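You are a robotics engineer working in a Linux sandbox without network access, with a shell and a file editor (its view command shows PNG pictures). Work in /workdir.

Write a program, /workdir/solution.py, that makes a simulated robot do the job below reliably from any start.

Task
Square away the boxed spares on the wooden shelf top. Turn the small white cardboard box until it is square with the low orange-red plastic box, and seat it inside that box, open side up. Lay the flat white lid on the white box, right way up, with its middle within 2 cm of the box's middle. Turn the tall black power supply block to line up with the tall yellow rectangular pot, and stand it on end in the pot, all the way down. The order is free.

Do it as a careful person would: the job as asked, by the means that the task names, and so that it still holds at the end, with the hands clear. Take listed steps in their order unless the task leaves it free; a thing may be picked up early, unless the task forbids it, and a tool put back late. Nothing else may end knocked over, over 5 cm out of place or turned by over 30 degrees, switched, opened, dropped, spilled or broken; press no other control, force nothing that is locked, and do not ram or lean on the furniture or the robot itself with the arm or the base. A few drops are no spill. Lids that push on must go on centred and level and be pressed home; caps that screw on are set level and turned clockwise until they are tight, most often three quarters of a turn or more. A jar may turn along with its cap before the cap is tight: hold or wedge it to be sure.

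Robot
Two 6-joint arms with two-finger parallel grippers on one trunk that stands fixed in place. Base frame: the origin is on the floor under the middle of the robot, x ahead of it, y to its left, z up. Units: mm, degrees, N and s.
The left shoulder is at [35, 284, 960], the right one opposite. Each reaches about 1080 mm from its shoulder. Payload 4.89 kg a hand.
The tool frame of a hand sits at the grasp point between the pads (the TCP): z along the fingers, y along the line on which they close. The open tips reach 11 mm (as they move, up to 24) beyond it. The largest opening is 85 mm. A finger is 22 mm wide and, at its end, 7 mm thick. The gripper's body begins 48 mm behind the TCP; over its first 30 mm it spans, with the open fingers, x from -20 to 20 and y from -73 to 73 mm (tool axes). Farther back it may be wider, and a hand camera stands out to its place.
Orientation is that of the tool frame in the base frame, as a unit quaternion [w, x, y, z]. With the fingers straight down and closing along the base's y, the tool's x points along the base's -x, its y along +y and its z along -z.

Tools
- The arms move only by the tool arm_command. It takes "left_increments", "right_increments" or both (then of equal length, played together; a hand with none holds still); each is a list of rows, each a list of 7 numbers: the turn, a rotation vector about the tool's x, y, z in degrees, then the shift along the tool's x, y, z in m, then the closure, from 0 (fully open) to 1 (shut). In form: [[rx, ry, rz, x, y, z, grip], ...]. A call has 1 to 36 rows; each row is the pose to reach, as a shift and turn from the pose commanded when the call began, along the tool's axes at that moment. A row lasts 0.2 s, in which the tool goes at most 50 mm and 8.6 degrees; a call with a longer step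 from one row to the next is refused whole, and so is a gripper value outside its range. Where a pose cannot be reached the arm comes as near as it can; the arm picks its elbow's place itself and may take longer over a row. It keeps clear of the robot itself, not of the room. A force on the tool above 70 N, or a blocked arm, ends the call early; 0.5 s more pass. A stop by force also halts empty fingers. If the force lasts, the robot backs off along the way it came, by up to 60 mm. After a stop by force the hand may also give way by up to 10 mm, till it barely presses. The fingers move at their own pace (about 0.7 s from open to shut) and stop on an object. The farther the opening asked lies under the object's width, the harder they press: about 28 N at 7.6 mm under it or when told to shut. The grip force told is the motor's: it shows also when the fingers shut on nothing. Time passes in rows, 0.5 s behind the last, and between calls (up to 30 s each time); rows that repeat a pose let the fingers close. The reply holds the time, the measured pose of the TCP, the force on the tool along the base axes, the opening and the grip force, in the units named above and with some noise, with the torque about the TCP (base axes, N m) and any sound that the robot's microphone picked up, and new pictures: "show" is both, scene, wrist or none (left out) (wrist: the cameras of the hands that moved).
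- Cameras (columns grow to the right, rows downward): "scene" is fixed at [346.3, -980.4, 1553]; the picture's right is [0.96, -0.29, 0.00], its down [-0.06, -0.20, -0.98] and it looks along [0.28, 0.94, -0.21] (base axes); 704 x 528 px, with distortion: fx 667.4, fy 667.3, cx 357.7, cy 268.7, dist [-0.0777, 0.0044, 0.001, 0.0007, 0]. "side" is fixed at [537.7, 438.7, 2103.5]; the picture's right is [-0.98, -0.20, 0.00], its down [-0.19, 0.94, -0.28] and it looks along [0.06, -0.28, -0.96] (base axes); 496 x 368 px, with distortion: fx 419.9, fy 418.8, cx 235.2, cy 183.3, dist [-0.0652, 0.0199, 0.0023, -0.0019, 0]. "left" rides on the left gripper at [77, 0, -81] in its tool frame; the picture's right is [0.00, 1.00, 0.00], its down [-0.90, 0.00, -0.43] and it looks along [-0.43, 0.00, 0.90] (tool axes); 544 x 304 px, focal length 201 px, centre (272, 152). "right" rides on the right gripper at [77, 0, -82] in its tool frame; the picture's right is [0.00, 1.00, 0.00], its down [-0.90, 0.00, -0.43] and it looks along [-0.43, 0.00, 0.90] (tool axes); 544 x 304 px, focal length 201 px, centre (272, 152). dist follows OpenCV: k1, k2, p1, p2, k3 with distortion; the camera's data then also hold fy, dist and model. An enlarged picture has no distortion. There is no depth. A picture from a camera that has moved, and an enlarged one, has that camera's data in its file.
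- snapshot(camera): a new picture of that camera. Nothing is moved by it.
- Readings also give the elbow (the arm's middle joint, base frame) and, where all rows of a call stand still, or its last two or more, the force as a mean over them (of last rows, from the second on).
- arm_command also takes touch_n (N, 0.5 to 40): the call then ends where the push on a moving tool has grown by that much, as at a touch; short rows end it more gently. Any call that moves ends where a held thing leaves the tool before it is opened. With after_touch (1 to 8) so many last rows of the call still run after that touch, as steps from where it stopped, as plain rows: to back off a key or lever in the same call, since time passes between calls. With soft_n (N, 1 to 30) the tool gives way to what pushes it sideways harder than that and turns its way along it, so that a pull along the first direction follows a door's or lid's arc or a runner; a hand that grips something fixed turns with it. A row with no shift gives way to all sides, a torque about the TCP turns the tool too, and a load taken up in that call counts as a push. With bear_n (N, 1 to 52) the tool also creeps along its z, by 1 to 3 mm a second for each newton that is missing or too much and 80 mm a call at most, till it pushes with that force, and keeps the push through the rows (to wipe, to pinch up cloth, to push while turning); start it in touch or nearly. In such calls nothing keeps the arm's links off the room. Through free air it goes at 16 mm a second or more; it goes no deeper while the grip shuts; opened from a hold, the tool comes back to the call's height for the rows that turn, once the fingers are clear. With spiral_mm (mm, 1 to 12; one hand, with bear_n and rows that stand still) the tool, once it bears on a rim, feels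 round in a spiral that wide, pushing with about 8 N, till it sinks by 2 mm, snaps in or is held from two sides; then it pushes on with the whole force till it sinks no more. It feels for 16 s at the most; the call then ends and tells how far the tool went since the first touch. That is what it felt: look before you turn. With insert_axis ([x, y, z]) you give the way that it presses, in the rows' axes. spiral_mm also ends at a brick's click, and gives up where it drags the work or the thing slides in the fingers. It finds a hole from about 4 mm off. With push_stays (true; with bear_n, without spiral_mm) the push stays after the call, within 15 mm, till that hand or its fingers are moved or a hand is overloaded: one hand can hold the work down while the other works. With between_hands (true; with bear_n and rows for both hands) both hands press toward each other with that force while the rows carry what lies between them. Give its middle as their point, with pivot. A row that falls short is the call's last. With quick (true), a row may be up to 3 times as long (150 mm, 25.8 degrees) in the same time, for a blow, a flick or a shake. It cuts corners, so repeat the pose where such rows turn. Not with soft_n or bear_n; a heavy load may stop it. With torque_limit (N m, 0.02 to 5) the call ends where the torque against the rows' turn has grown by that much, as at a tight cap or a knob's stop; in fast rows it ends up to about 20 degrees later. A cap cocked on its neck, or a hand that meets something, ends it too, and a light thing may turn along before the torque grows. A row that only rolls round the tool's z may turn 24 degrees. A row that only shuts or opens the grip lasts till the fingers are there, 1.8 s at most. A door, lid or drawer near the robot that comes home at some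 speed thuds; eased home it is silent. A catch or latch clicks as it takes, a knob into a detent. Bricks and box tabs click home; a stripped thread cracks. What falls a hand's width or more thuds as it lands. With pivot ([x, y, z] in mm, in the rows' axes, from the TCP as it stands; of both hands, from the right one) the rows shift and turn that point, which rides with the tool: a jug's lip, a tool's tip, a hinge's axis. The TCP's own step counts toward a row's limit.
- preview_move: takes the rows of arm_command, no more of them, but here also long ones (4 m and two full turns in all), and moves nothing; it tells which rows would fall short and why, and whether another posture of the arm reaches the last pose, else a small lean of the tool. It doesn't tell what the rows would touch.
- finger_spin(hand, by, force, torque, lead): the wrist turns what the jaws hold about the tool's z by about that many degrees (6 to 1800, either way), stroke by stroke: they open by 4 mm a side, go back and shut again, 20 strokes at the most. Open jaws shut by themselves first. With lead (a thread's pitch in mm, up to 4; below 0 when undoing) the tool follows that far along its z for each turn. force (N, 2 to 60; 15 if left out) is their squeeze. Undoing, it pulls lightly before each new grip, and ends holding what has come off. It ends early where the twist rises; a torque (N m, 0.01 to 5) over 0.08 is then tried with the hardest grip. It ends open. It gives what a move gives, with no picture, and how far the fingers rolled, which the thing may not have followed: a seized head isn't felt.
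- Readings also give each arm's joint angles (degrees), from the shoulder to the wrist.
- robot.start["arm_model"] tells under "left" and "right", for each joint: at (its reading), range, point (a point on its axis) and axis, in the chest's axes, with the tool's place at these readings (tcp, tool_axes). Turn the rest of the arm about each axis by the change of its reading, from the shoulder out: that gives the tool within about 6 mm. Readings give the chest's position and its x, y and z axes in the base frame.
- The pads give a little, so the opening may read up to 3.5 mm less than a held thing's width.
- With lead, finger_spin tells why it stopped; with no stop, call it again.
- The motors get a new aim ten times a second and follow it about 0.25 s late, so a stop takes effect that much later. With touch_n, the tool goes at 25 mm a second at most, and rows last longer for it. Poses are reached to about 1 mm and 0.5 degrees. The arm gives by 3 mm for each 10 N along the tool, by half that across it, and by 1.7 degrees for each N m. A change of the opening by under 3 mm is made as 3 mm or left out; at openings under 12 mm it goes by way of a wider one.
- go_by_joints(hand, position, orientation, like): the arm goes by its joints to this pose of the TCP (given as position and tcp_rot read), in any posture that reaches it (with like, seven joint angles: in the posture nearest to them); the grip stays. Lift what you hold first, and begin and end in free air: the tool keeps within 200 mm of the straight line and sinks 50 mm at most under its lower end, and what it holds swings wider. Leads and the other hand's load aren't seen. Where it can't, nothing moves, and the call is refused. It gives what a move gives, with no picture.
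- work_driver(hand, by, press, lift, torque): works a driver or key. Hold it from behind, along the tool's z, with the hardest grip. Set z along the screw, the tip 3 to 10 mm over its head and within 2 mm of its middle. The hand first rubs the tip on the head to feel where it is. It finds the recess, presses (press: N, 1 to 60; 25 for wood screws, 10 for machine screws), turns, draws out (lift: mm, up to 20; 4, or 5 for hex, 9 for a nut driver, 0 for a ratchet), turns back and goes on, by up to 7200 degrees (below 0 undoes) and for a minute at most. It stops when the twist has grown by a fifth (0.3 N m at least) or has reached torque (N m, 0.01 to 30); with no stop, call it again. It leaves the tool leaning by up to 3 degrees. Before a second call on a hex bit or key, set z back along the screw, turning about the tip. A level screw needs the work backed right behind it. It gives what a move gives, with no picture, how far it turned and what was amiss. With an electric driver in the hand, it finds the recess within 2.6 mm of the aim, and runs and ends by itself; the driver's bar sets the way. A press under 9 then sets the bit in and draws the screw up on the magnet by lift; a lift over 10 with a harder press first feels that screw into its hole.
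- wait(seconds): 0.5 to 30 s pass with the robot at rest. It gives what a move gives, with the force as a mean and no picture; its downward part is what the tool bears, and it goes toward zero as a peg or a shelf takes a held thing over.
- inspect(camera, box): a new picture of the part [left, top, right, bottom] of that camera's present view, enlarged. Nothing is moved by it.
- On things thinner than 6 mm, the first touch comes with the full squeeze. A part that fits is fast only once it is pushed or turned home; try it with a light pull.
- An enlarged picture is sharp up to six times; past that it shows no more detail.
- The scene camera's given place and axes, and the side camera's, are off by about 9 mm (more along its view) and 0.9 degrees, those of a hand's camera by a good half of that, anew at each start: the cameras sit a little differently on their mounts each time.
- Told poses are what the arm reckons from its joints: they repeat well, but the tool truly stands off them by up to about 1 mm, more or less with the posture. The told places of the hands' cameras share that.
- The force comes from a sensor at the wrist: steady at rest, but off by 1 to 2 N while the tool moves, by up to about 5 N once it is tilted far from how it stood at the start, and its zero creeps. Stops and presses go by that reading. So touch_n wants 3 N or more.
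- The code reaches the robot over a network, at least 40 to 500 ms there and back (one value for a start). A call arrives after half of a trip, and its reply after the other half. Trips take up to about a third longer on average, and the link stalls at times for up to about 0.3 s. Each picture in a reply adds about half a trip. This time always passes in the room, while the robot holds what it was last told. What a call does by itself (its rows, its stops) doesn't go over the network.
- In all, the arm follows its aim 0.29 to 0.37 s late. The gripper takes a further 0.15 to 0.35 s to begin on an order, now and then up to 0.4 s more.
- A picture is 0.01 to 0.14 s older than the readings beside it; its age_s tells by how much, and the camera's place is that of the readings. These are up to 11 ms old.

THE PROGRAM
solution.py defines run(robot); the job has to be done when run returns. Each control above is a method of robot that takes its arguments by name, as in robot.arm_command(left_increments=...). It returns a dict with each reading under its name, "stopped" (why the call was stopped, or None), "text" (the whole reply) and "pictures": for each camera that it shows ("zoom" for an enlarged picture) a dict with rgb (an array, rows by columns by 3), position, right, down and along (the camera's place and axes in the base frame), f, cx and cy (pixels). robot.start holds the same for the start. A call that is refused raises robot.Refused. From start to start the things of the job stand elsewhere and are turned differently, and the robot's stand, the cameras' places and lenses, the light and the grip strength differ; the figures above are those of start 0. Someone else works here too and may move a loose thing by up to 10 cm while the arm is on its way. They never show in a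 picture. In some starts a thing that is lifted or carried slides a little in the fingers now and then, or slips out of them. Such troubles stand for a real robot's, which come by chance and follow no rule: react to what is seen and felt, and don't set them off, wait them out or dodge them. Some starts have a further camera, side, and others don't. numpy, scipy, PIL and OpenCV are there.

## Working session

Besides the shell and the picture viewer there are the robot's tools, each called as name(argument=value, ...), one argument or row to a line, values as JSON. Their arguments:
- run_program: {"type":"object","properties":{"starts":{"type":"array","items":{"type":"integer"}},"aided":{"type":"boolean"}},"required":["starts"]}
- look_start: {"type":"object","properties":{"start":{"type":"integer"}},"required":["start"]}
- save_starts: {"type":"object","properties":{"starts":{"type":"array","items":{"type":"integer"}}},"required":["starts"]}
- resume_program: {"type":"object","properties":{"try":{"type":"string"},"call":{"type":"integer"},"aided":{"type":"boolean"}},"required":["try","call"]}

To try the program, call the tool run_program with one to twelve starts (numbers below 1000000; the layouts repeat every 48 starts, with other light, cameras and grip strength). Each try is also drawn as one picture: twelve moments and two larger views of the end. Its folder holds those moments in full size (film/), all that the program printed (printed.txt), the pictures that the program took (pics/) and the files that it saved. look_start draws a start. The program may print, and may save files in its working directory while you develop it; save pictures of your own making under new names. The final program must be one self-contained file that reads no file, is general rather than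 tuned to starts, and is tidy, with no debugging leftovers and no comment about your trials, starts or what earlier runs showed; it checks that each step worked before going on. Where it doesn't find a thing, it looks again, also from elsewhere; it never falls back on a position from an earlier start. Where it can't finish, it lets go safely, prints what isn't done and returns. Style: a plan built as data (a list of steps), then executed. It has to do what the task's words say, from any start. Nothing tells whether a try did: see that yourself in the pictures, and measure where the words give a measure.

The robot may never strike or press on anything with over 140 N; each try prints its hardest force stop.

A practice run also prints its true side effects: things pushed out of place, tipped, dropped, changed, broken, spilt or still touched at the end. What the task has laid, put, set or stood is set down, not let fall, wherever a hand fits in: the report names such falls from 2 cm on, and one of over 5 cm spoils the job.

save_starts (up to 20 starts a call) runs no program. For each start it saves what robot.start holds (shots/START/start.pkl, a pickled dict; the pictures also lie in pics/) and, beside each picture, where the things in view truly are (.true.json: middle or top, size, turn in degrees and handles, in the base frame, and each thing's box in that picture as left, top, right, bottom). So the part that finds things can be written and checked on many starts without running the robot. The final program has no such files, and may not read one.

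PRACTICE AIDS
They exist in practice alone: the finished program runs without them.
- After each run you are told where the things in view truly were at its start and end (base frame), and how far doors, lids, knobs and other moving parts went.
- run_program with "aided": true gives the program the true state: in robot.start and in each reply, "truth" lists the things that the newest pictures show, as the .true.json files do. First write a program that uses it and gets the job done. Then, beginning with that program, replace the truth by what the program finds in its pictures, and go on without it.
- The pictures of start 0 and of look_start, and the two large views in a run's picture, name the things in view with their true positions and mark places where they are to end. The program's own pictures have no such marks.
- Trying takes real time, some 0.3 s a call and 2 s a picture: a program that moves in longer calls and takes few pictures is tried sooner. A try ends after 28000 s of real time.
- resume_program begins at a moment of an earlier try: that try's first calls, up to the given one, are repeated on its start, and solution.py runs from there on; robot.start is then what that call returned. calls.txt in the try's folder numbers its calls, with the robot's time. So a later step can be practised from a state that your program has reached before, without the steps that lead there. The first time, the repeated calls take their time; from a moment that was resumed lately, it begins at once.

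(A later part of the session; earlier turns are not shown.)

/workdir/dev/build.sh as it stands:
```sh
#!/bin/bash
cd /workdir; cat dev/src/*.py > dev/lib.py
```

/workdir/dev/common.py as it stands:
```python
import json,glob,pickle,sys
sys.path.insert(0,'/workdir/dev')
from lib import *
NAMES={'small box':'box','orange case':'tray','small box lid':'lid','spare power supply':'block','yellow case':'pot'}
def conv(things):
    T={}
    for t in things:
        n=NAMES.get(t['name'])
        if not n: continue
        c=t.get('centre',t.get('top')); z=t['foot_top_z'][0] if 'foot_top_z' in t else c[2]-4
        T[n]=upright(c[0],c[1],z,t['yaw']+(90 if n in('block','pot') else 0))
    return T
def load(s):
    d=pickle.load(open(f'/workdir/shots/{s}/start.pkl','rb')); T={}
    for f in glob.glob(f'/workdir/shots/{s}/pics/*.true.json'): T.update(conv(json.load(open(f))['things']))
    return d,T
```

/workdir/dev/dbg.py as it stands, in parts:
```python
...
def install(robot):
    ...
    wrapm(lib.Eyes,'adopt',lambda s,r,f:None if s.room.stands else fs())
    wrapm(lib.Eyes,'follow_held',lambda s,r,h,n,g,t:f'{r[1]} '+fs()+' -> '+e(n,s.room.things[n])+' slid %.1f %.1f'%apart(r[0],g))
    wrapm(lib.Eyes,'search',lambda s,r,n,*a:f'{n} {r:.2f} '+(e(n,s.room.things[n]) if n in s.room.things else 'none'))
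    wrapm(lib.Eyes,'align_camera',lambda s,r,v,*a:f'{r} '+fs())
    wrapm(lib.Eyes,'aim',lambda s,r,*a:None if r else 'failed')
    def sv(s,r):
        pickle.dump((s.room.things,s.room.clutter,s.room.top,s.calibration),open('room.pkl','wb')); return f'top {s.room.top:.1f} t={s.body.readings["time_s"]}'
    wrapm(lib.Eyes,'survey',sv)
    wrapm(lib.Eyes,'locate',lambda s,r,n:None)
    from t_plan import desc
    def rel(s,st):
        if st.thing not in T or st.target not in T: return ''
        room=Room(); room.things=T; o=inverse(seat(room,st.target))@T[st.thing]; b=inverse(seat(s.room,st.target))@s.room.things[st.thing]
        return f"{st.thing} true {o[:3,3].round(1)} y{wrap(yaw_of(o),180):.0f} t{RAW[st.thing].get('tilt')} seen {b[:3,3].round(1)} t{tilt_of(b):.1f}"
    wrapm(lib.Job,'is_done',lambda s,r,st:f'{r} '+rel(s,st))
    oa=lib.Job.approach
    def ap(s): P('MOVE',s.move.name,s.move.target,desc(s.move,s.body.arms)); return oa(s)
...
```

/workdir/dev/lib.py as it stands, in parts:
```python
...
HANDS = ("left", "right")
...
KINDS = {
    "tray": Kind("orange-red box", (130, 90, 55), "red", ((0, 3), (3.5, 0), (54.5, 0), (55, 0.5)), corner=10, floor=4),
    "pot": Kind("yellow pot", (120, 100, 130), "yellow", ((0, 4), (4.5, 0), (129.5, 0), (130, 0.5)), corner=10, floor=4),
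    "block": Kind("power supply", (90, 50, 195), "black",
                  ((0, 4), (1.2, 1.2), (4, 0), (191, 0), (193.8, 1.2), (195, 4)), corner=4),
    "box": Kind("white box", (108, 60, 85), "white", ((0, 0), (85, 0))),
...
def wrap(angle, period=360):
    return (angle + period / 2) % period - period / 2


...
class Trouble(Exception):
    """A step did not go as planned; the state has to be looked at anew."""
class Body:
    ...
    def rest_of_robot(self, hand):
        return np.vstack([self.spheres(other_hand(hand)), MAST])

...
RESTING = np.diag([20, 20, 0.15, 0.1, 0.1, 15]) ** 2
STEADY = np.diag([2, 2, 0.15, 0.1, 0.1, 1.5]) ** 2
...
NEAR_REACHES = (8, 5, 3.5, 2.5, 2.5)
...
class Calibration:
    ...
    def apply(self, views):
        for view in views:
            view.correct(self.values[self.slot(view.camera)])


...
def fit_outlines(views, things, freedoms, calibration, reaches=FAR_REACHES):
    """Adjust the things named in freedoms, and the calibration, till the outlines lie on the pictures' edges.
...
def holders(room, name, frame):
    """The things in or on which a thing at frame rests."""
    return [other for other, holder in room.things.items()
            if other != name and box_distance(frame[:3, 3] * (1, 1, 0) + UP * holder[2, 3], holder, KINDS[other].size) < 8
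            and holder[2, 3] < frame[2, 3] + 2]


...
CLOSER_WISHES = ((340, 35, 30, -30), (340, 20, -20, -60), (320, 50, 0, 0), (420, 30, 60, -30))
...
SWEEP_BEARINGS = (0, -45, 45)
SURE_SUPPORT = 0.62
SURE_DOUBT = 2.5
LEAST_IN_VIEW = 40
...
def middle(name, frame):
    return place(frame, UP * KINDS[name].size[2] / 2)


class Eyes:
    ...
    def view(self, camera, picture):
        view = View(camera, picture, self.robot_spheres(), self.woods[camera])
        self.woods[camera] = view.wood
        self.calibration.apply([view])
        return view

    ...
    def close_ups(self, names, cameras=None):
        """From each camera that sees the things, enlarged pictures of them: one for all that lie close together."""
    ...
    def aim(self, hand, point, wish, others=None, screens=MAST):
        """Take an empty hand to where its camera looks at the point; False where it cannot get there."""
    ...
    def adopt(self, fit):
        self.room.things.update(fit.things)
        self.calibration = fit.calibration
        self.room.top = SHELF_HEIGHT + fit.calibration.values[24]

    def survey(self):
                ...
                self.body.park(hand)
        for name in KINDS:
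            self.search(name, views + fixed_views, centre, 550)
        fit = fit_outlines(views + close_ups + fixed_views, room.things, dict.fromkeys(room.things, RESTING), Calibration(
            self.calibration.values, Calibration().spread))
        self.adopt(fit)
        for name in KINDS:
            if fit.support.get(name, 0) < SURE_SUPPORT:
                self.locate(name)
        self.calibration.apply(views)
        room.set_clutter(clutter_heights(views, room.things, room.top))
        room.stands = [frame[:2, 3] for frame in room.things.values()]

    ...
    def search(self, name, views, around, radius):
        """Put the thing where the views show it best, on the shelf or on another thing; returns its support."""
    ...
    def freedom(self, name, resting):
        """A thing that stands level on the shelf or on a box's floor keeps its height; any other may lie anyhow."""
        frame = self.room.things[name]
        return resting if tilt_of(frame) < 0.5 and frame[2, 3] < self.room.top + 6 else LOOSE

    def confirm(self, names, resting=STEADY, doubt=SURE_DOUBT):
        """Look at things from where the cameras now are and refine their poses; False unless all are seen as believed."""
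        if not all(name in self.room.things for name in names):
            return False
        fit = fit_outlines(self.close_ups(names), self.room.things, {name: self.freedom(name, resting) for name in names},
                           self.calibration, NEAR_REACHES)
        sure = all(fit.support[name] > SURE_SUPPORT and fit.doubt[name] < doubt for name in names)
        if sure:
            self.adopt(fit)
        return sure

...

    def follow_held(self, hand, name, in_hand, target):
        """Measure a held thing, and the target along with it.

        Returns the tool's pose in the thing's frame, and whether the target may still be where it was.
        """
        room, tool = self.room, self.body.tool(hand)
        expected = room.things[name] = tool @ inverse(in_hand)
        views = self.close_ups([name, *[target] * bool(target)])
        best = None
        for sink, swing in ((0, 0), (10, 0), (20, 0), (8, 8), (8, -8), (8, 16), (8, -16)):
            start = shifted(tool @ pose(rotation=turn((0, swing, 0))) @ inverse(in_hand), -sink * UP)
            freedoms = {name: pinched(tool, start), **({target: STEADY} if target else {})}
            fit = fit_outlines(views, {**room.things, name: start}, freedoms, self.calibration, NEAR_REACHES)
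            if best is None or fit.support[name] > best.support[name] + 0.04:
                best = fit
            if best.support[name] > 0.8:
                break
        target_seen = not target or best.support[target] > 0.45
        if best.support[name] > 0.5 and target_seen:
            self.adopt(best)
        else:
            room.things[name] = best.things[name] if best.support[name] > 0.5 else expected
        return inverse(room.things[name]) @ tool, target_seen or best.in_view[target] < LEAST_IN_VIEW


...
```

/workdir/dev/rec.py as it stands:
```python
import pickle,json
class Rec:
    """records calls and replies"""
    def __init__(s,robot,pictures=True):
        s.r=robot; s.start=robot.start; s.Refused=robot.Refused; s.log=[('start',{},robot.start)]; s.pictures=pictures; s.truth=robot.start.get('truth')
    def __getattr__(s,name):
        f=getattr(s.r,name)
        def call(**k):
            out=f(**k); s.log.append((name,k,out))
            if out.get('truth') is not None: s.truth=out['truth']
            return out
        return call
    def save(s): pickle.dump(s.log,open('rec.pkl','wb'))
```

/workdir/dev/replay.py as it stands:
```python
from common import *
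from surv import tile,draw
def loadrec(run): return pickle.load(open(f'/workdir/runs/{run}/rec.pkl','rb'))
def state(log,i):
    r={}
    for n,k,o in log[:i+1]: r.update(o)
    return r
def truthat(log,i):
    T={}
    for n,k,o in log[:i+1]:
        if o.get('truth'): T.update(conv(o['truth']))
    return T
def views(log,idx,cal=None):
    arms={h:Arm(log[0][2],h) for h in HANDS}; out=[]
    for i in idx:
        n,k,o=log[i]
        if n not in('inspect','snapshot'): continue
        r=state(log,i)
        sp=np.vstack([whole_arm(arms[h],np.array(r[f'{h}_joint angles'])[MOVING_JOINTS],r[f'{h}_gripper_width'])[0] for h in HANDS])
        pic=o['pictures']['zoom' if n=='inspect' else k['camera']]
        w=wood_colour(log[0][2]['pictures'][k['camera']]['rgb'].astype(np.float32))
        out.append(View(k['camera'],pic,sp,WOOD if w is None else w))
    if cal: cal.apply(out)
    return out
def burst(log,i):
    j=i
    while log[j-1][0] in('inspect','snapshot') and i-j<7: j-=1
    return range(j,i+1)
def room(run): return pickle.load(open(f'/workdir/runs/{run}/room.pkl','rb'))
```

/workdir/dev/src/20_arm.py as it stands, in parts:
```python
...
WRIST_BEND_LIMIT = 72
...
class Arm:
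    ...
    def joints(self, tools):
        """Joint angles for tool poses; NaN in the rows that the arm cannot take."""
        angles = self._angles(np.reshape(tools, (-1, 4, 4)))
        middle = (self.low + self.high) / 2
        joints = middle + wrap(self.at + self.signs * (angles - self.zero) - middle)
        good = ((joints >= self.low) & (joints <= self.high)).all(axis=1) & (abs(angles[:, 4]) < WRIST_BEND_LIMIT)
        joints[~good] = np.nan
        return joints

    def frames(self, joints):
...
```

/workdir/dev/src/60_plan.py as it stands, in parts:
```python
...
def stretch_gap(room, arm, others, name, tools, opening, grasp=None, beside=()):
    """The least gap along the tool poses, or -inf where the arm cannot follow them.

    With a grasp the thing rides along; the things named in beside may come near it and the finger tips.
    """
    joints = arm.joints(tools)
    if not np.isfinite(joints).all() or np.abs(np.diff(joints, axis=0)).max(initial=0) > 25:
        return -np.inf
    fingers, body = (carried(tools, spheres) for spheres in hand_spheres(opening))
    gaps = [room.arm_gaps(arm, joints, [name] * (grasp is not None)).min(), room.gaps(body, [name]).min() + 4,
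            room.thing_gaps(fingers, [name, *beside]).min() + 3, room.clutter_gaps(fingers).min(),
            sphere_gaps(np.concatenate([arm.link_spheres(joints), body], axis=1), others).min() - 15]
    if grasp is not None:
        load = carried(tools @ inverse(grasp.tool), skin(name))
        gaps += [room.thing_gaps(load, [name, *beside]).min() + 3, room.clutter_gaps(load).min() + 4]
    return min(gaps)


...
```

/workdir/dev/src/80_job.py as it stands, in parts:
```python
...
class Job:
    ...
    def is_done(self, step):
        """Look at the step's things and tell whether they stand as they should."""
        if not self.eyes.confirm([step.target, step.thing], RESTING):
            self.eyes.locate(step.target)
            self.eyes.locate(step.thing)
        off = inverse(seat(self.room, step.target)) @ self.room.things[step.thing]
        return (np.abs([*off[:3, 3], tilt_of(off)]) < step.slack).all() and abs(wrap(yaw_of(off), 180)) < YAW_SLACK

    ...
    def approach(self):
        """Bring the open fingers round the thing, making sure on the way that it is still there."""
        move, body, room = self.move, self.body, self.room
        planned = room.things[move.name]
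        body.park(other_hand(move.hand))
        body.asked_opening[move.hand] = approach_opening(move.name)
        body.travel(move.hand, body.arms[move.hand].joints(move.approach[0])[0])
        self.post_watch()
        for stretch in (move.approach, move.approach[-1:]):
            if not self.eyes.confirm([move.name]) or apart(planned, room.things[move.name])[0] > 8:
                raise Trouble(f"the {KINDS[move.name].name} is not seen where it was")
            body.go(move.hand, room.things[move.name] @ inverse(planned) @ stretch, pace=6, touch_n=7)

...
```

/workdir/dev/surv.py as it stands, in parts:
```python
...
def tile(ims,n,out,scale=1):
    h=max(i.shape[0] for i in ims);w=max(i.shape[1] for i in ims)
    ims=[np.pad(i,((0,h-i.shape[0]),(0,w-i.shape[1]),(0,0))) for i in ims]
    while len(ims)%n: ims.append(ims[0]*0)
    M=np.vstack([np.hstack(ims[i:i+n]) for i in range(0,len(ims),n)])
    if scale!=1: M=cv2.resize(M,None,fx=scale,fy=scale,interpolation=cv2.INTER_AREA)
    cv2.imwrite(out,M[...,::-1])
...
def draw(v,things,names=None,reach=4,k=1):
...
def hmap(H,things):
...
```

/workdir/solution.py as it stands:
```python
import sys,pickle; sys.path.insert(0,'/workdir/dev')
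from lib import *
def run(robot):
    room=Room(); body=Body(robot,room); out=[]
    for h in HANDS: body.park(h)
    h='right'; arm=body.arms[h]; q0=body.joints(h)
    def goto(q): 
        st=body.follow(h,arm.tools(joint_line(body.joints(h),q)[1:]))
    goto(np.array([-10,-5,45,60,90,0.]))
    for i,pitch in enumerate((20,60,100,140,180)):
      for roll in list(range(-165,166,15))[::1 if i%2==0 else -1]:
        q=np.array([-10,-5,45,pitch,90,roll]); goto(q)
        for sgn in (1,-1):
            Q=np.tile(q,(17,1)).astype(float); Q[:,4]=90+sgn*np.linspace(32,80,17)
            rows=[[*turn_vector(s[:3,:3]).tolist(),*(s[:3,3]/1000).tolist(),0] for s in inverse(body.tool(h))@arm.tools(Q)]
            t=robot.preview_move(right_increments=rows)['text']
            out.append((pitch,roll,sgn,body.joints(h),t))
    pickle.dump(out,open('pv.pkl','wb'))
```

```bash
cd /workdir && sed -i "s/h='right'/h='left'/; s/right_increments/left_increments/; s/\[-10,-5,45/[10,-5,45/g; s/(20,60,100,140,180)/(20,100)/" solution.py && python - <<'EOF'
import pickle
d=pickle.load(open('/workdir/shots/2/start.pkl','rb'))
for h in ('left','right'):
    m=d['arm_model'][h]
    import numpy as np
    print(h,np.round(m['at'],0),'\n',np.round(m['range']).tolist(),'\n',np.round(m['axis'],2).tolist(),'\n',np.round(m['point']).tolist())
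EOF
```

```text
left [-77. -30.   0.  79.  50.  90. -77.] 
 [[-170.0, 170.0], [-95.0, 112.0], [0.0, 0.0], [2.0, 164.0], [-66.0, 273.0], [-170.0, 170.0], [-175.0, 175.0]] 
 [[0.0, 0.0, -1.0], [-0.97, 0.23, 0.0], [0.0, 0.0, 0.0], [-0.97, 0.23, 0.0], [0.97, -0.23, 0.0], [0.23, 0.97, 0.0], [0.0, -0.0, 1.0]] 
 [[60.0, 420.0, 0.0], [194.0, 388.0, 0.0], [194.0, 388.0, 0.0], [18.0, 212.0, 368.0], [86.0, 502.0, 623.0], [210.0, 473.0, 623.0], [233.0, 570.0, 523.0]]
right [27. -2.  0. 62. 60. 90. 27.] 
 [[-170.0, 170.0], [-95.0, 112.0], [0.0, 0.0], [2.0, 164.0], [-66.0, 273.0], [-170.0, 170.0], [-175.0, 175.0]] 
 [[0.0, 0.0, 1.0], [-0.46, 0.89, 0.0], [0.0, 0.0, 0.0], [-0.46, 0.89, 0.0], [0.46, -0.89, 0.0], [-0.89, -0.46, -0.0], [0.0, 0.0, -1.0]] 
 [[60.0, -420.0, 0.0], [-3.0, -297.0, 0.0], [-3.0, -297.0, 0.0], [41.0, -422.0, 425.0], [341.0, -267.0, 623.0], [283.0, -154.0, 623.0], [372.0, -108.0, 523.0]]
```

run_program(
  starts=[2],
)

```text
start 2: the program ran to its end; ended at 133 s after 141 calls; force stops 0; side effects: none; picture: runs/011_start2/film.png
truly, at the start (base frame, mm): small box middle [689.0, 263.0, 1142.0], turned -39.0 degrees; orange case top [670.0, 38.0, 1104.0], turned 58.0 degrees; small box lid middle [666.0, 425.0, 1105.0], turned 15.0 degrees; spare power supply middle [769.0, -188.0, 1197.0], turned -156.0 degrees; yellow case top [849.0, -86.0, 1104.0], turned -71.0 degrees; plastic box middle [670.0, 38.0, 1127.0], turned 58.0 degrees
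truly, at the end (base frame, mm): small box middle [689.0, 263.0, 1142.0], turned -39.0 degrees; orange case top [670.0, 38.0, 1104.0], turned 58.0 degrees; small box lid middle [666.0, 425.0, 1105.0], turned 15.0 degrees; spare power supply middle [769.0, -188.0, 1197.0], turned -156.0 degrees; yellow case top [849.0, -86.0, 1104.0], turned -71.0 degrees
```

```bash
cd /workdir && python - <<'EOF'
import pickle,re,numpy as np
o=pickle.load(open('runs/011_start2/pv.pkl','rb'))
print(o[0][4][:300])
from collections import defaultdict
D=defaultdict(list)
for pitch,roll,sgn,q,t in o:
    m=re.search(r'[Rr]ows? (\d+)',t)
    D[(pitch,sgn)].append((roll,(32+3*(int(m.group(1))-1)) if m and 'short' in t else 0))
for k,v in D.items(): print(k,sorted(v))
print({t[:160] for *_,t in o if 'itself' in t}.pop())
EOF
```

```text
every row is in reach
(20, 1) [(-165, 0), (-150, 74), (-135, 56), (-120, 50), (-105, 50), (-90, 53), (-75, 59), (-60, 68), (-45, 0), (-30, 0), (-15, 0), (0, 0), (15, 0), (30, 74), (45, 56), (60, 50), (75, 50), (90, 53), (105, 59), (120, 68), (135, 0), (150, 0), (165, 0)]
(20, -1) [(-165, 0), (-150, 0), (-135, 0), (-120, 0), (-105, 0), (-90, 0), (-75, 0), (-60, 0), (-45, 0), (-30, 0), (-15, 0), (0, 0), (15, 0), (30, 0), (45, 0), (60, 0), (75, 0), (90, 0), (105, 0), (120, 0), (135, 0), (150, 0), (165, 0)]
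(100, 1) [(-165, 0), (-150, 62), (-135, 59), (-120, 59), (-105, 59), (-90, 65), (-75, 71), (-60, 77), (-45, 0), (-30, 0), (-15, 0), (0, 0), (15, 0), (30, 62), (45, 59), (60, 59), (75, 59), (90, 65), (105, 71), (120, 77), (135, 0), (150, 0), (165, 0)]
(100, -1) [(-165, 0), (-150, 0), (-135, 0), (-120, 0), (-105, 0), (-90, 0), (-75, 0), (-60, 0), (-45, 0), (-30, 0), (-15, 0), (0, 0), (15, 0), (30, 0), (45, 0), (60, 0), (75, 0), (90, 0), (105, 0), (120, 0), (135, 0), (150, 0), (165, 0)]Traceback (most recent call last):
  File "<stdin>", line 10, in <module>
KeyError: 'pop from an empty set'
```

```bash
cd /workdir/dev && python - <<'EOF'
p='src/20_arm.py'; s=open(p).read()
s=s.replace('''        good = ((joints >= self.low) & (joints <= self.high)).all(axis=1) & (abs(angles[:, 4]) < WRIST_BEND_LIMIT)
        joints[~good] = np.nan
        return joints
''','''        joints[~(self.play(joints) > 0).all(axis=1)] = np.nan
        return joints

    def play(self, joints):
        """How far each joint is from its limit. Bent to one side, the wrist brings the open fingers to the forearm."""
        play = np.minimum(joints - self.low, self.high - joints)
        pitch, bend, roll = joints[:, 3], joints[:, 4] - 90, joints[:, 5]
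        fingers_clear = 50 + 0.47 * np.maximum(0, abs(wrap(roll - 60, 180)) - 18) - 0.18 * np.maximum(0, 60 - pitch)
        play[:, 4] = np.minimum(WRIST_BEND_LIMIT - abs(bend), fingers_clear - bend)
        return play
''')
open(p,'w').write(s)
p='src/60_plan.py'; s=open(p).read()
s=s.replace('''    joints = arm.joints(tools)
    room_left = np.minimum(joints - arm.low, arm.high - joints)
    room_left[:, 4] = WRIST_BEND_LIMIT - abs(joints[:, 4] - 90)
    return np.nan_to_num(((np.maximum(0, 18 - room_left) / 11) ** 2).sum(axis=1), nan=np.inf, posinf=np.inf)
''','''    play = arm.play(arm.joints(tools))
    return np.nan_to_num(((np.maximum(0, 18 - play) / 11) ** 2).sum(axis=1), nan=np.inf, posinf=np.inf)
''')
open(p,'w').write(s)
EOF
./build.sh; nproc; (for g in "0 1 2 3 4 5 6 7 8" "9 10 11 12 13 14 15 16 17" "18 19 20 21 22 23 24 25 26" "27 28 29 30 31 32 33 34 35"; do OMP_NUM_THREADS=1 python t_plan.py $g & done; wait) | sort -n
```

```text
2
 0 | l t35 b0 z179 l0 h22 e30 c1.1 [0,20]=> r t85 b20 z164 l0 h154 e36 c5.8 | l t20 b0 z79 l0 h79 e32 c1.4 | l t15 b4 z24 l0 h36 e33 c2.0 3.9
 1 | l t60 b18 z183 l0 h22 e49 c4.5 [0,60]=> r t85 b20 z164 l0 h154 e46 c5.4 | r t35 b0 z79 l0 h79 e34 c1.6 | l t-45 b6 z24 l0 h36 e25 c6.4 2.9
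 2 | l t60 b18 z183 l0 h22 e41 c4.3 [0,20]=> r t45 b0 z183 l6 h159 e23 c6.3 | l t40 b0 z79 l0 h79 e27 c2.3 | l t20 b4 z25 l0 h36 e27 c3.2 3.6
 3 | r t85 b20 z164 l0 h154 e34 c6.7 | l t15 b0 z78 l0 h79 e34 c3.3 | l t15 b4 z24 l0 h36 e38 c2.0 3.3
 4 | r t85 b20 z164 l0 h154 e22 c7.0 | r t40 b0 z79 l0 h79 e29 c4.1 | l t0 b0 z22 l0 h22 e70 c0.2 [0,40]=> r t45 b6 z24 l0 h36 e31 c6.8 3.8
 5 | r t85 b20 z164 l0 h154 e34 c5.4 | r t-60 b30 z76 l0 h79 e16 c7.4 | r t40 b4 z25 l0 h36 e25 c5.2 2.2
 6 | r t85 b20 z164 l0 h154 e34 c5.6 | l t-20 b0 z79 l0 h79 e33 c1.4 | l t-15 b4 z24 l0 h36 e31 c2.4 1.1
 7 | l t60 b18 z183 l0 h22 e34 c4.8 [77,60]=> r t85 b20 z164 l0 h154 e46 c5.6 | l t25 b0 z79 l0 h79 e38 c1.4 | l t20 b4 z25 l0 h36 e32 c2.1 1.1
 8 | NONE | r t25 b0 z79 l0 h79 e28 c1.4 | l t40 b4 z25 l0 h36 e23 c5.6 1.3
 9 | r t80 b22 z164 l0 h154 e32 c6.0 | l t15 b0 z78 l0 h79 e31 c1.2 | l t15 b4 z24 l0 h36 e36 c2.0 1.9
10 | r t60 b18 z183 l0 h154 e41 c5.1 | l t20 b0 z79 l0 h79 e32 c1.2 | l t20 b4 z25 l0 h36 e37 c2.2 1.6
11 | r t-25 b0 z177 l0 h154 e38 c1.6 | r t0 b0 z76 l0 h79 e84 c0.7 | r t0 b0 z22 l0 h36 e74 c1.4 2.8
12 | r t30 b0 z177 l0 h154 e37 c1.5 | r t5 b0 z77 l0 h79 e74 c1.2 | r t0 b0 z22 l0 h36 e56 c1.3 2.0
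13 | r t85 b20 z164 l0 h154 e42 c5.4 | l t10 b0 z78 l0 h79 e40 c1.0 | l t5 b2 z23 l0 h36 e36 c1.5 0.9
14 | l t70 b24 z164 l6 h159 e25 c8.5 | l t20 b0 z79 l0 h79 e37 c1.2 | l t-15 b4 z24 l0 h36 e32 c2.0 1.8
15 | r t25 b0 z177 l0 h22 e39 c0.8 [0,20]=> l t70 b24 z164 l0 h154 e32 c5.9 | l t-25 b0 z79 l0 h79 e35 c1.4 | l t15 b4 z24 l0 h36 e31 c2.4 3.5
16 | r t80 b22 z171 l0 h154 e31 c5.9 | l t30 b0 z79 l0 h79 e36 c1.6 | l t25 b2 z25 l0 h36 e35 c2.6 1.6
17 | r t80 b22 z164 l0 h154 e32 c6.5 | l t-20 b0 z79 l0 h79 e34 c1.1 | l t15 b4 z24 l0 h36 e31 c1.9 1.4
18 | l t55 b20 z181 l0 h22 e31 c5.3 [0,20]=> r t55 b20 z181 l0 h154 e31 c6.8 | l t-10 b0 z78 l0 h79 e34 c1.0 | l t0 b0 z22 l0 h36 e30 c1.1 6.9
19 | r t85 b20 z164 l0 h154 e48 c5.5 | l t5 b0 z77 l0 h79 e34 c1.1 | l t5 b2 z23 l0 h36 e39 c1.4 1.3
20 | r t85 b20 z164 l6 h159 e29 c7.2 | l t15 b0 z78 l0 h79 e38 c1.1 | l t10 b4 z24 l0 h36 e34 c2.0 1.0
21 | r t25 b0 z177 l0 h22 e36 c1.2 [0,100]=> l t65 b22 z177 l0 h154 e34 c5.6 | l t-5 b0 z77 l0 h79 e31 c0.9 | l t0 b0 z22 l0 h36 e35 c1.0 3.4
22 | r t80 b22 z164 l0 h154 e40 c5.6 | l t15 b0 z78 l0 h79 e33 c1.2 | l t15 b4 z24 l0 h36 e38 c2.1 1.2
23 | r t75 b24 z164 l0 h154 e29 c6.9 | l t35 b0 z79 l0 h79 e34 c1.7 | l t30 b0 z25 l0 h36 e35 c2.9 1.9
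24 | r t85 b20 z164 l0 h154 e22 c6.9 | l t50 b0 z78 l0 h79 e21 c3.8 | l t-50 b8 z24 l0 h36 e24 c5.2 1.6
25 | r t70 b24 z164 l6 h159 e27 c9.5 | l t15 b0 z78 l0 h79 e32 c1.1 | l t15 b4 z24 l0 h36 e37 c1.9 1.5
26 | r t80 b22 z164 l12 h163 e28 c8.9 | l t25 b0 z79 l0 h79 e35 c1.5 | l t-20 b4 z25 l0 h36 e31 c2.3 1.3
27 | r t60 b18 z183 l0 h154 e33 c5.3 | l t30 b0 z79 l0 h79 e36 c1.5 | l t25 b2 z25 l0 h36 e30 c2.5 2.3
28 | r t70 b24 z160 l12 h163 e25 c10.9 | r t35 b0 z79 l0 h79 e30 c1.8 | r t40 b4 z25 l0 h36 e39 c3.4 1.6
29 | l t60 b18 z183 l0 h22 e39 c4.4 [0,40]=> r t85 b20 z164 l0 h154 e43 c5.4 | l t30 b0 z79 l0 h79 e39 c1.6 | l t25 b2 z25 l0 h36 e35 c2.6 3.2
30 | r t40 b0 z181 l0 h154 e33 c2.5 | l t45 b0 z78 l0 h79 e35 c1.8 | l t40 b4 z25 l0 h36 e33 c3.1 1.7
31 | r t-15 b0 z173 l0 h154 e33 c1.3 | r t0 b0 z76 l0 h79 e72 c0.9 | r t0 b0 z22 l0 h36 e46 c1.3 2.4
32 | r t25 b0 z177 l0 h154 e38 c1.6 | r t0 b0 z76 l0 h79 e73 c0.8 | r t0 b0 z22 l0 h36 e54 c1.5 1.5
33 | r t65 b26 z164 l6 h159 e22 c9.2 | l t35 b0 z79 l0 h79 e35 c1.7 | l t25 b2 z25 l0 h36 e30 c2.7 2.1
34 | l t45 b0 z183 l0 h22 e25 c8.3 [297,80]=> r t85 b20 z171 l0 h154 e32 c5.9 | r t25 b0 z79 l0 h79 e34 c1.4 | l t25 b2 z25 l0 h36 e32 c2.7 8.0
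35 | r t65 b26 z164 l6 h159 e29 c9.8 | r t40 b0 z79 l0 h79 e31 c1.9 | r t25 b2 z25 l0 h36 e39 c2.6 1.2
```

```bash
cd /workdir/dev && python - <<'EOF'
p='src/70_eyes.py'; s=open(p).read()
s=s.replace("SURE_SUPPORT = 0.62","SURE_SUPPORT = 0.58")
a=s.index('    def confirm('); b=s.index('    def follow_held(')
s=s[:a]+'''    def confirm(self, names, resting=STEADY):
        """Look at things from where the cameras now are and refine their poses; returns those not seen as believed."""
        room = self.room
        known = [name for name in names if name in room.things and name not in room.lost]
        lidded = "box" in known and "lid" in room.things and "box" in holders(room, "lid", room.things["lid"])
        if lidded and "lid" not in known:
            known.append("lid")
        fit = fit_outlines(self.close_ups(known), room.things, {name: self.freedom(name, resting) for name in known},
                           self.calibration, NEAR_REACHES)
        seen = [name for name in known if fit.support[name] > SURE_SUPPORT and fit.doubt[name] < SURE_DOUBT]
        if seen == known:
            self.adopt(fit)
        room.things.update({name: fit.things[name] for name in seen})
        hidden = ["box"] if lidded and "lid" in seen and fit.in_view["box"] < LEAST_IN_VIEW else []
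        return [name for name in names if name not in seen + hidden]

    def locate(self, names):
        """Make sure where things are."""
        for index, name in enumerate(self.confirm(names, RESTING)):
            if index == 0 or self.confirm([name], RESTING):
                self.find_again(name)

    def find_again(self, name):
        """Look for a thing from more and more places, keeping the hands off all that it may have been moved to."""
        room, views = self.room, []
        last_seen = guess = room.things.get(name, room.things["tray"])
        for attempt, wish in enumerate(2 * CLOSER_WISHES):
            room.things[name] = last_seen
            room.lost.add(name)
            for hand in HANDS:
                self.aim(hand, middle(name, guess if attempt % 2 else last_seen), np.add(wish, (25 * attempt, 0, 0, 0)),
                         screens=self.body.rest_of_robot(hand))
            room.lost.discard(name)
            if attempt == 0 and not self.confirm([name], RESTING):
                return
            views = [view for view in views if view.camera in HANDS][-4:] + list(map(self.snapshot, self.cameras))
            self.search(name, views, last_seen[:3, 3], 200 + 60 * attempt)
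            if not self.confirm([name], RESTING):
                return
            guess = room.things[name]
        room.things[name] = last_seen
        room.lost.add(name)
        raise Trouble(f"cannot find the {KINDS[name].name}")

'''+s[b:]
s=s.replace("                self.locate(name)\n        self.calibration.apply(views)","                self.find_again(name)\n        self.calibration.apply(views)")
open(p,'w').write(s)

p='src/80_job.py'; s=open(p).read()
s=s.replace('''        if not self.eyes.confirm([step.target, step.thing], RESTING):
            self.eyes.locate(step.target)
            self.eyes.locate(step.thing)
''','''        self.eyes.locate([step.target, step.thing])
''')
s=s.replace("if not self.eyes.confirm([move.name]) or apart","if self.eyes.confirm([move.name]) or apart")
open(p,'w').write(s)
EOF
sed -i "s/wrapm(lib.Eyes,'locate',lambda s,r,n:None)/wrapm(lib.Eyes,'find_again',lambda s,r,n:None)/" dbg.py
./build.sh; cd ..; printf "import sys; sys.path.insert(0,'/workdir/dev')\nfrom dbg import run\n" > solution.py; rm -rf runs/003_* runs/004_*
```

```text
(no output)
```

run_program(
  starts=[3,5,6,7,9,13,20,21,23,24,31,1],
  aided=true,
)

```text
start 3: the program ran to its end; ended at 348 s after 261 calls; force stops 0; side effects: none; picture: runs/012_start3/film.png
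truly, at the start (base frame, mm): small box middle [624.0, 118.0, 1142.0], turned 46.0 degrees; orange case top [734.0, 66.0, 1104.0], turned -41.0 degrees; small box lid middle [562.0, 357.0, 1105.0], turned 15.0 degrees; spare power supply middle [784.0, -70.0, 1197.0], turned -114.0 degrees; yellow case top [910.0, -3.0, 1104.0], turned -45.0 degrees
truly, at the end (base frame, mm): small box middle [734.0, 66.0, 1146.0], turned -41.0 degrees; orange case top [734.0, 67.0, 1104.0], turned -41.0 degrees; small box lid middle [734.0, 66.0, 1186.0], turned -42.0 degrees; spare power supply middle [909.0, -3.0, 1201.0], turned -45.0 degrees; yellow case top [910.0, -3.0, 1104.0], turned -45.0 degrees

start 5: the program ran to its end; ended at 663 s after 520 calls; force stops 0; side effects: none; picture: runs/012_start5/film.png
truly, at the start (base frame, mm): small box middle [595.0, 198.0, 1142.0], turned -55.0 degrees; orange case top [758.0, 77.0, 1104.0], turned -122.0 degrees; small box lid middle [605.0, 358.0, 1105.0], turned 15.0 degrees; spare power supply middle [829.0, -121.0, 1197.0], turned -55.0 degrees; yellow case top [910.0, -3.0, 1104.0], turned -45.0 degrees
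truly, at the end (base frame, mm): small box middle [595.0, 123.0, 1142.0], turned -55.0 degrees; orange case top [758.0, 77.0, 1104.0], turned -122.0 degrees; small box lid middle [605.0, 358.0, 1105.0], turned 15.0 degrees; spare power supply middle [910.0, -2.0, 1201.0], turned -45.0 degrees; yellow case top [909.0, -2.0, 1104.0], turned -45.0 degrees
seat the white box in the orange-red box: the white box is not seen where it was
seat the white box in the orange-red box: the white box is not seen where it was
seat the white box in the orange-red box: the white box is not seen where it was
seat the white box in the orange-red box: the white box is not seen where it was
seat the white box in the orange-red box: the white box is not seen where it was
seat the white box in the orange-red box: the white box is not seen where it was
seat the white box in the orange-red box: the white box is not seen where it was
seat the white box in the orange-red box: the white box is not seen where it was
seat the white box in the orange-red box: the white box is not seen where it was
seat the white box in the orange-red box: the white box is not seen where it was
seat the white box in the orange-red box: the white box is not seen where it was
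seat the white box in the orange-red box: the white box is not seen where it was
seat the white box in the orange-red box: the white box is not seen where it was
seat the white box in the orange-red box: the white box is not seen where it was
seat the white box in the orange-red box: the white box is not seen where it was
seat the white box in the orange-red box: the white box is not seen where it was
seat the white box in the orange-red box: the white box is not seen where it was
seat the white box in the orange-red box: the white box is not seen where it was
Not done: seat the white box in the orange-red box.
Not done: lay the lid on the white box.

start 6: the program ran to its end; ended at 588 s after 312 calls; force stops 0; side effects: none; picture: runs/012_start6/film.png
truly, at the start (base frame, mm): small box middle [560.0, 163.0, 1142.0], turned -2.0 degrees; orange case top [706.0, -14.0, 1104.0], turned 124.0 degrees; small box lid middle [563.0, 377.0, 1105.0], turned 15.0 degrees; spare power supply middle [832.0, -107.0, 1197.0], turned -82.0 degrees; yellow case top [910.0, -3.0, 1104.0], turned -45.0 degrees; plastic box middle [706.0, -14.0, 1127.0], turned 124.0 degrees
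truly, at the end (base frame, mm): small box middle [705.0, -14.0, 1146.0], turned 124.0 degrees; orange case top [706.0, -14.0, 1104.0], turned 124.0 degrees; small box lid middle [705.0, -13.0, 1186.0], turned 124.0 degrees; spare power supply middle [909.0, -1.0, 1201.0], turned -45.0 degrees; yellow case top [909.0, -3.0, 1104.0], turned -45.0 degrees
lay the lid on the white box: the left hand did not get there: stopped in row 18 (left hand): the held thing left the tool; the commanded pose is now the measured one

start 7: the program ran to its end; ended at 381 s after 244 calls; force stops 0; side effects: none; picture: runs/012_start7/film.png
truly, at the start (base frame, mm): small box middle [608.0, 89.0, 1142.0], turned -80.0 degrees; orange case top [767.0, 25.0, 1104.0], turned -33.0 degrees; small box lid middle [655.0, 287.0, 1105.0], turned 15.0 degrees; spare power supply middle [785.0, -165.0, 1197.0], turned 11.0 degrees; yellow case top [915.0, -115.0, 1104.0], turned 131.0 degrees
truly, at the end (base frame, mm): small box middle [766.0, 26.0, 1146.0], turned -33.0 degrees; orange case top [766.0, 25.0, 1104.0], turned -33.0 degrees; small box lid middle [765.0, 26.0, 1186.0], turned -33.0 degrees; spare power supply middle [915.0, -115.0, 1201.0], turned 132.0 degrees; yellow case top [915.0, -115.0, 1104.0], turned 131.0 degrees

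start 9: the program ran to its end; ended at 255 s after 140 calls; force stops 0; side effects: none; picture: runs/012_start9/film.png
truly, at the start (base frame, mm): small box middle [786.0, 146.0, 1142.0], turned 137.0 degrees; orange case top [684.0, -21.0, 1104.0], turned -8.0 degrees; small box lid middle [643.0, 332.0, 1105.0], turned 15.0 degrees; spare power supply middle [788.0, -131.0, 1197.0], turned 144.0 degrees; yellow case top [910.0, -3.0, 1104.0], turned -45.0 degrees; plastic box middle [684.0, -21.0, 1127.0], turned -8.0 degrees
truly, at the end (base frame, mm): small box middle [786.0, 146.0, 1142.0], turned 137.0 degrees; orange case top [684.0, -21.0, 1104.0], turned -8.0 degrees; small box lid middle [643.0, 332.0, 1105.0], turned 15.0 degrees; spare power supply middle [908.0, -2.0, 1201.0], turned 135.0 degrees; yellow case top [909.0, -3.0, 1104.0], turned -45.0 degrees
Not done: seat the white box in the orange-red box.
Not done: lay the lid on the white box.

start 13: the program ran to its end; ended at 322 s after 287 calls; force stops 0; side effects: none; picture: runs/012_start13/film.png
truly, at the start (base frame, mm): small box middle [553.0, 232.0, 1142.0], turned -176.0 degrees; orange case top [716.0, 133.0, 1104.0], turned -36.0 degrees; small box lid middle [637.0, 462.0, 1105.0], turned 15.0 degrees; spare power supply middle [774.0, -98.0, 1197.0], turned -45.0 degrees; yellow case top [874.0, 32.0, 1104.0], turned -45.0 degrees
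truly, at the end (base frame, mm): small box middle [715.0, 133.0, 1146.0], turned 143.0 degrees; orange case top [716.0, 133.0, 1104.0], turned -36.0 degrees; small box lid middle [715.0, 132.0, 1186.0], turned -37.0 degrees; spare power supply middle [874.0, 31.0, 1201.0], turned -44.0 degrees; yellow case top [874.0, 32.0, 1104.0], turned -45.0 degrees

start 20: the simulator could not run this start; take another

start 21: the program ran to its end; ended at 365 s after 277 calls; force stops 0; side effects: none; picture: runs/012_start21/film.png
truly, at the start (base frame, mm): small box middle [536.0, 147.0, 1142.0], turned -56.0 degrees; orange case top [646.0, 49.0, 1104.0], turned -138.0 degrees; small box lid middle [598.0, 317.0, 1105.0], turned 15.0 degrees; spare power supply middle [718.0, -122.0, 1197.0], turned -17.0 degrees; yellow case top [845.0, -25.0, 1104.0], turned 47.0 degrees; plastic box middle [646.0, 49.0, 1127.0], turned -138.0 degrees
truly, at the end (base frame, mm): small box middle [647.0, 50.0, 1146.0], turned -138.0 degrees; orange case top [646.0, 49.0, 1104.0], turned -138.0 degrees; small box lid middle [647.0, 50.0, 1186.0], turned 42.0 degrees; spare power supply middle [845.0, -26.0, 1201.0], turned -133.0 degrees; yellow case top [845.0, -25.0, 1104.0], turned 47.0 degrees

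start 23: the simulator could not run this start; take another

start 24: the simulator could not run this start; take another

start 31: the simulator could not run this start; take another

start 1: the program ran to its end; ended at 425 s after 309 calls; force stops 0; side effects: none; picture: runs/012_start1/film.png
truly, at the start (base frame, mm): small box middle [617.0, 187.0, 1142.0], turned -15.0 degrees; orange case top [735.0, 101.0, 1104.0], turned 64.0 degrees; small box lid middle [590.0, 379.0, 1105.0], turned 15.0 degrees; spare power supply middle [768.0, -134.0, 1197.0], turned -161.0 degrees; yellow case top [888.0, -28.0, 1104.0], turned 132.0 degrees
truly, at the end (base frame, mm): small box middle [733.0, 101.0, 1146.0], turned 64.0 degrees; orange case top [735.0, 101.0, 1104.0], turned 64.0 degrees; small box lid middle [733.0, 100.0, 1186.0], turned 64.0 degrees; spare power supply middle [888.0, -30.0, 1201.0], turned -47.0 degrees; yellow case top [888.0, -28.0, 1104.0], turned 132.0 degrees
```

```bash
cd /workdir; free -g; df -h . | tail -1; ls runs | tail -12; ls runs/012_start20 2>/dev/null; du -sh runs/012_*; grep -v "^#.* follow_held True" runs/012_start5/log.txt | cut -c1-220 | sed -n 14,50p
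```

```text
               total        used        free      shared  buff/cache   available
Mem:               3           0           2           0           0           3
Swap:              0           0           0
/dev/vda        252G  5.1G   77G   7% /
012_start1
012_start13
012_start20
012_start21
012_start23
012_start24
012_start3
012_start31
012_start5
012_start6
012_start7
012_start9
log.txt
pics
printed.txt
room.pkl
solution.py
221M	runs/012_start1
209M	runs/012_start13
25M	runs/012_start20
198M	runs/012_start21
8.6M	runs/012_start23
7.5M	runs/012_start24
185M	runs/012_start3
37M	runs/012_start31
321M	runs/012_start5
222M	runs/012_start6
132M	runs/012_start7
113M	runs/012_start9
#47 survey top 1099.9 t=80.6
#51 confirm [] lrsd pot s0.80/280 d0.8(0.2 -0.3 -1.1 y0.2 t0.1/0) block s0.72/249 d0.9(1.3 -0.8 0.9 y0.1 t0.1/0)
#51 is_done False block true [-140.7  -26.2   -4. ] y-10 t0 seen [-140.4  -26.6   -2.4] t0.1
MOVE block pot r t85 b20 z164 l0 h154 e34 c5.4
#58 confirm [] lrsd block s0.79/355 d0.7(0.7 -0.5 0.8 y0.0 t0.1/0)
#63 confirm [] lrsd block s0.78/273 d0.7(0.5 -0.6 0.8 y0.1 t0.1/0)
     #112 stop stopped in row 6 (right hand): the force on the tool changed by as much as 
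#116 lower [ 0.2 -0.3  4.1]
#123 confirm [] lrsd pot s0.92/266 d0.7(1.1 -0.6 -0.7 y0.1 t0.1/0) block s0.76/151 d0.8(1.1 -0.5 -0.3 y0.5 t0.1/0)
#123 is_done True block true [ 0.7 -0.7  0. ] y0 t0 seen [ 0.8 -0.7 -0.1] t0.0
#126 confirm ['box'] lsd tray s0.75/210 d0.7(0.7 -0.3 1.7 y0.1 t0.0/0) box s0.56/196 d0.9(0.5 -0.4 1.8 y0.1 t0.0/0)
#132 confirm [] lrsd box s0.72/380 d0.7(0.1 -0.9 1.8 y0.3 t0.0/0)
#132 is_done False box true [ -16.2 -202.4   -4. ] y67 t0 seen [ 15.8 202.5  -4.5] t0.0
MOVE box tray l t45 b0 z78 l0 h65 e16 c9.5
#139 confirm ['box'] lrsd box s0.04/344 d1.7(0.3 74.0 1.8 y0.3 t0.0/0)
#139 approach TROUBLE the white box is not seen where it was
#148 confirm ['box'] lrrsd tray s0.80/328 d0.7(1.1 -0.3 1.6 y0.2 t0.0/0) box s0.05/351 d2.0(3.9 75.8 1.7 y10.8 t0.0/0)
#154 confirm ['box'] lrsd box s0.04/379 d2.5(0.4 72.7 1.8 y1.6 t0.0/0)
#158 search box 0.88 (1.0 0.1 0.5 y-0.2 t0.0/0)
#162 confirm [] lrsd box s0.74/392 d0.7(0.6 0.1 0.6 y-0.3 t0.0/0)
#162 is_done False box true [  47.4 -162.6   -4. ] y67 t0 seen [-46.7 163.5  -5.5] t0.1
MOVE box tray r t40 b0 z79 l0 h79 e29 c1.8
#169 confirm [] lrsd box s0.65/269 d0.6(0.7 0.5 0.6 y-0.2 t0.0/0)
#174 confirm ['box'] lrsd box s0.54/240 d0.6(0.7 0.6 0.6 y-0.2 t0.0/0)
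#174 approach TROUBLE the white box is not seen where it was
#183 confirm [] llrsd tray s0.72/222 d0.6(0.7 -0.2 1.4 y0.0 t0.1/0) box s0.69/284 d0.6(0.8 0.5 0.6 y-0.3 t0.0/0)
#183 is_done False box true [  47.4 -162.6   -4. ] y67 t0 seen [-46.6 163.   -5.3] t0.1
MOVE box tray r t40 b0 z79 l0 h79 e29 c1.8
#190 confirm [] lrsd box s0.65/271 d0.6(0.8 0.6 0.6 y-0.3 t0.0/0)
#195 confirm ['box'] lrsd box s0.54/240 d0.6(0.8 0.6 0.6 y-0.3 t0.0/0)
#195 approach TROUBLE the white box is not seen where it was
#204 confirm [] llrsd tray s0.72/223 d0.6(0.6 -0.2 1.4 y-0.0 t0.1/0) box s0.69/287 d0.6(0.9 0.6 0.6 y-0.3 t0.0/0)
#204 is_done False box true [  47.4 -162.6   -4. ] y67 t0 seen [-46.7 162.8  -5.2] t0.1
MOVE box tray r t40 b0 z79 l0 h79 e29 c1.8
#211 confirm [] lrsd box s0.65/272 d0.6(0.8 0.7 0.6 y-0.3 t0.0/0)
#216 confirm ['box'] lrsd box s0.54/240 d0.6(0.8 0.7 0.6 y-0.3 t0.0/0)
#216 approach TROUBLE the white box is not seen where it was
```

```bash
cd /workdir && grep -v "^#.* follow_held True" runs/012_start9/log.txt | cut -c1-220 | sed -n 14,40p; cd dev; python - <<'EOF'
from replay import *
from surv import hmap
ims=[]
for s in (3,5,6,7,9,13,21,1):
    th,cl,top,cal=room(f'012_start{s}')
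    H=(cl<0).sum(axis=2)*10.0
    ims.append(np.ascontiguousarray(hmap(H,th))); cv2.putText(ims[-1],str(s),(5,25),0,1,(255,255,255),2)
tile(ims,4,'/tmp/a.png',0.8)
EOF
```

```text
#47 survey top 1100.0 t=80.3
#52 confirm [] lrsdd pot s0.76/288 d0.8(0.6 -0.7 -1.9 y0.4 t0.1/0) block s0.82/272 d0.8(1.5 -0.5 0.1 y-0.3 t0.1/0)
#52 is_done False block true [-176.8   -4.2   -4. ] y9 t0 seen [-176.1   -3.3   -2.4] t0.1
MOVE block pot r t80 b22 z164 l0 h154 e33 c6.0
#58 confirm [] lrsd block s0.75/344 d0.7(1.9 -0.8 -0.0 y-0.2 t0.1/0)
#63 confirm [] lrsd block s0.74/297 d0.7(1.9 -0.9 -0.0 y-0.2 t0.1/0)
     #104 stop stopped in row 7 (right hand): the force on the tool changed by as much as 
#104 lower [-0.6  0.2  0.5]
#111 confirm [] lrsd pot s0.85/304 d0.6(1.7 -1.0 -1.5 y0.5 t0.1/0) block s0.65/165 d0.8(1.7 -2.1 -1.0 y-0.3 t0.1/0)
#111 is_done True block true [0.  1.4 0. ] y0 t0 seen [-0.8  0.6  0. ] t0.0
#116 confirm [] lrssd tray s0.93/158 d0.7(1.2 -0.3 0.4 y0.1 t0.0/0) box s0.92/281 d0.7(1.7 -1.0 0.7 y0.1 t0.0/0)
#116 is_done False box true [ 77.8 179.6  -4. ] y-35 t0 seen [ -78.9 -178.7   -4.3] t0.0
#120 confirm [] lrsd pot s0.86/303 d0.7(1.8 -1.0 -1.4 y0.4 t0.1/0) block s0.67/166 d0.8(1.8 -2.0 -1.0 y-0.3 t0.1/0)
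#120 is_done True block true [0.  1.4 0. ] y0 t0 seen [-0.8  0.6 -0. ] t0.0
#125 confirm [] lrssd tray s0.93/158 d0.8(1.3 -0.3 0.3 y0.1 t0.0/0) box s0.91/281 d0.7(1.8 -1.1 0.6 y0.1 t0.0/0)
#125 is_done False box true [ 77.8 179.6  -4. ] y-35 t0 seen [ -78.8 -178.7   -4.3] t0.1
#129 confirm [] lrsd pot s0.86/303 d0.7(1.8 -0.9 -1.4 y0.4 t0.1/0) block s0.66/166 d0.8(1.7 -2.0 -0.9 y-0.3 t0.1/0)
#129 is_done True block true [0.  1.4 0. ] y0 t0 seen [-0.8  0.6 -0. ] t0.0
#134 confirm [] lrssd tray s0.93/158 d0.8(1.3 -0.3 0.3 y0.1 t0.1/0) box s0.91/281 d0.7(1.8 -1.0 0.5 y0.1 t0.0/0)
#134 is_done False box true [ 77.8 179.6  -4. ] y-35 t0 seen [ -78.7 -178.7   -4.3] t0.1
#138 confirm [] lrsd pot s0.87/303 d0.7(1.8 -0.9 -1.3 y0.4 t0.0/0) block s0.64/166 d0.8(1.8 -2.0 -0.8 y-0.3 t0.1/0)
#138 is_done True block true [0.  1.4 0. ] y0 t0 seen [-0.9  0.5  0. ] t0.1
cpu 219 pics 100
```

View /tmp/a.png

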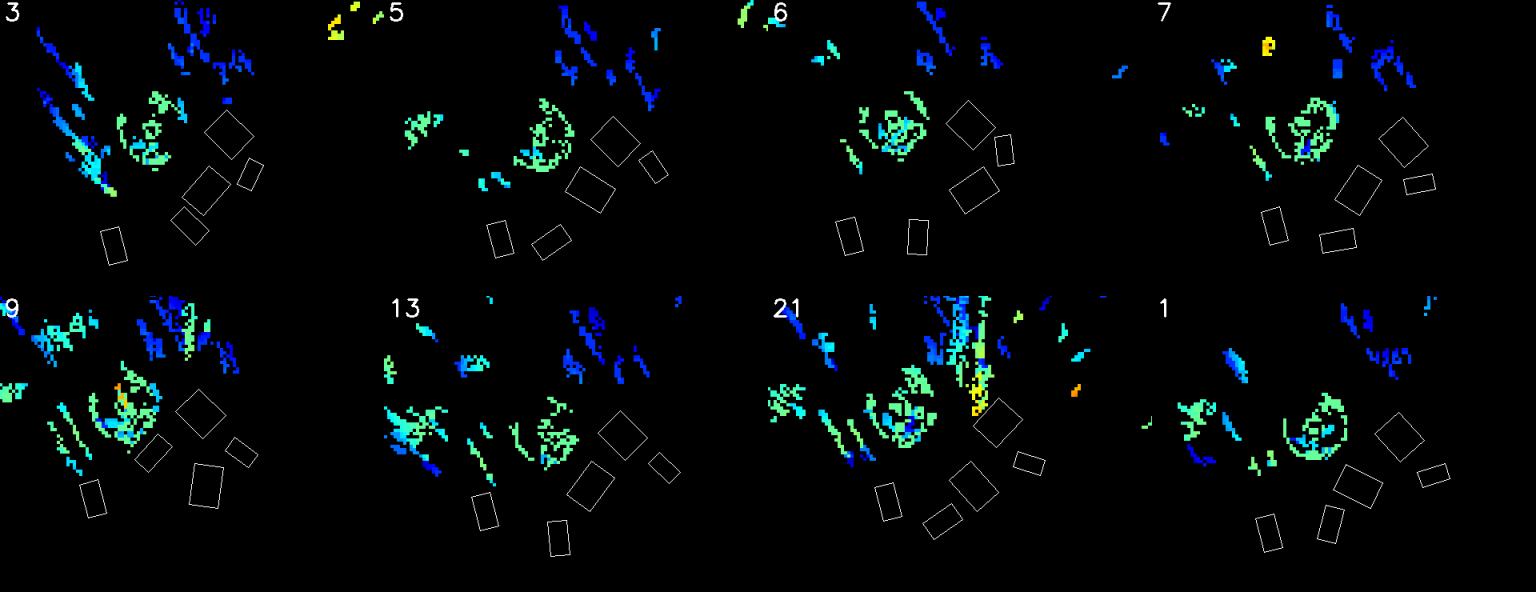

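```bash
cd /workdir/dev; python - <<'EOF'
from replay import *
log=loadrec('012_start9'); th,cl,top,cal=room('012_start9')
V=views(log,range(1,47),cal)
print([(i,v.camera) for i,v in enumerate(V)])
ims=[log[0][2]['pictures']['scene']['rgb'],log[0][2]['pictures']['side']['rgb']]+[np.clip(V[i].rgb,0,255).astype(np.uint8) for i in (0,1,3,4)]
tile(ims,2,'/tmp/a.png')
log=loadrec('012_start5'); th,cl,top,cal=room('012_start5')
T=truthat(log,174); V=views(log,range(171,175),cal)
th['block']=T['block']; th['box']=T['box']
f=fit_outlines(V,th,{'box':RESTING},cal,NEAR_REACHES); f.calibration.apply(V); print(f.support)
tile([draw(v,f.things,['box']) for v in V],2,'/tmp/b.png')
EOF
```

```text
[(0, 'left'), (1, 'left'), (2, 'left'), (3, 'right'), (4, 'right'), (5, 'right'), (6, 'left'), (7, 'left'), (8, 'left'), (9, 'left'), (10, 'left'), (11, 'right'), (12, 'right'), (13, 'right'), (14, 'right'), (15, 'right'), (16, 'right'), (17, 'left'), (18, 'left'), (19, 'left'), (20, 'left'), (21, 'left'), (22, 'right'), (23, 'right'), (24, 'right'), (25, 'right')]
{'box': np.float64(0.5513845648095528)}
```

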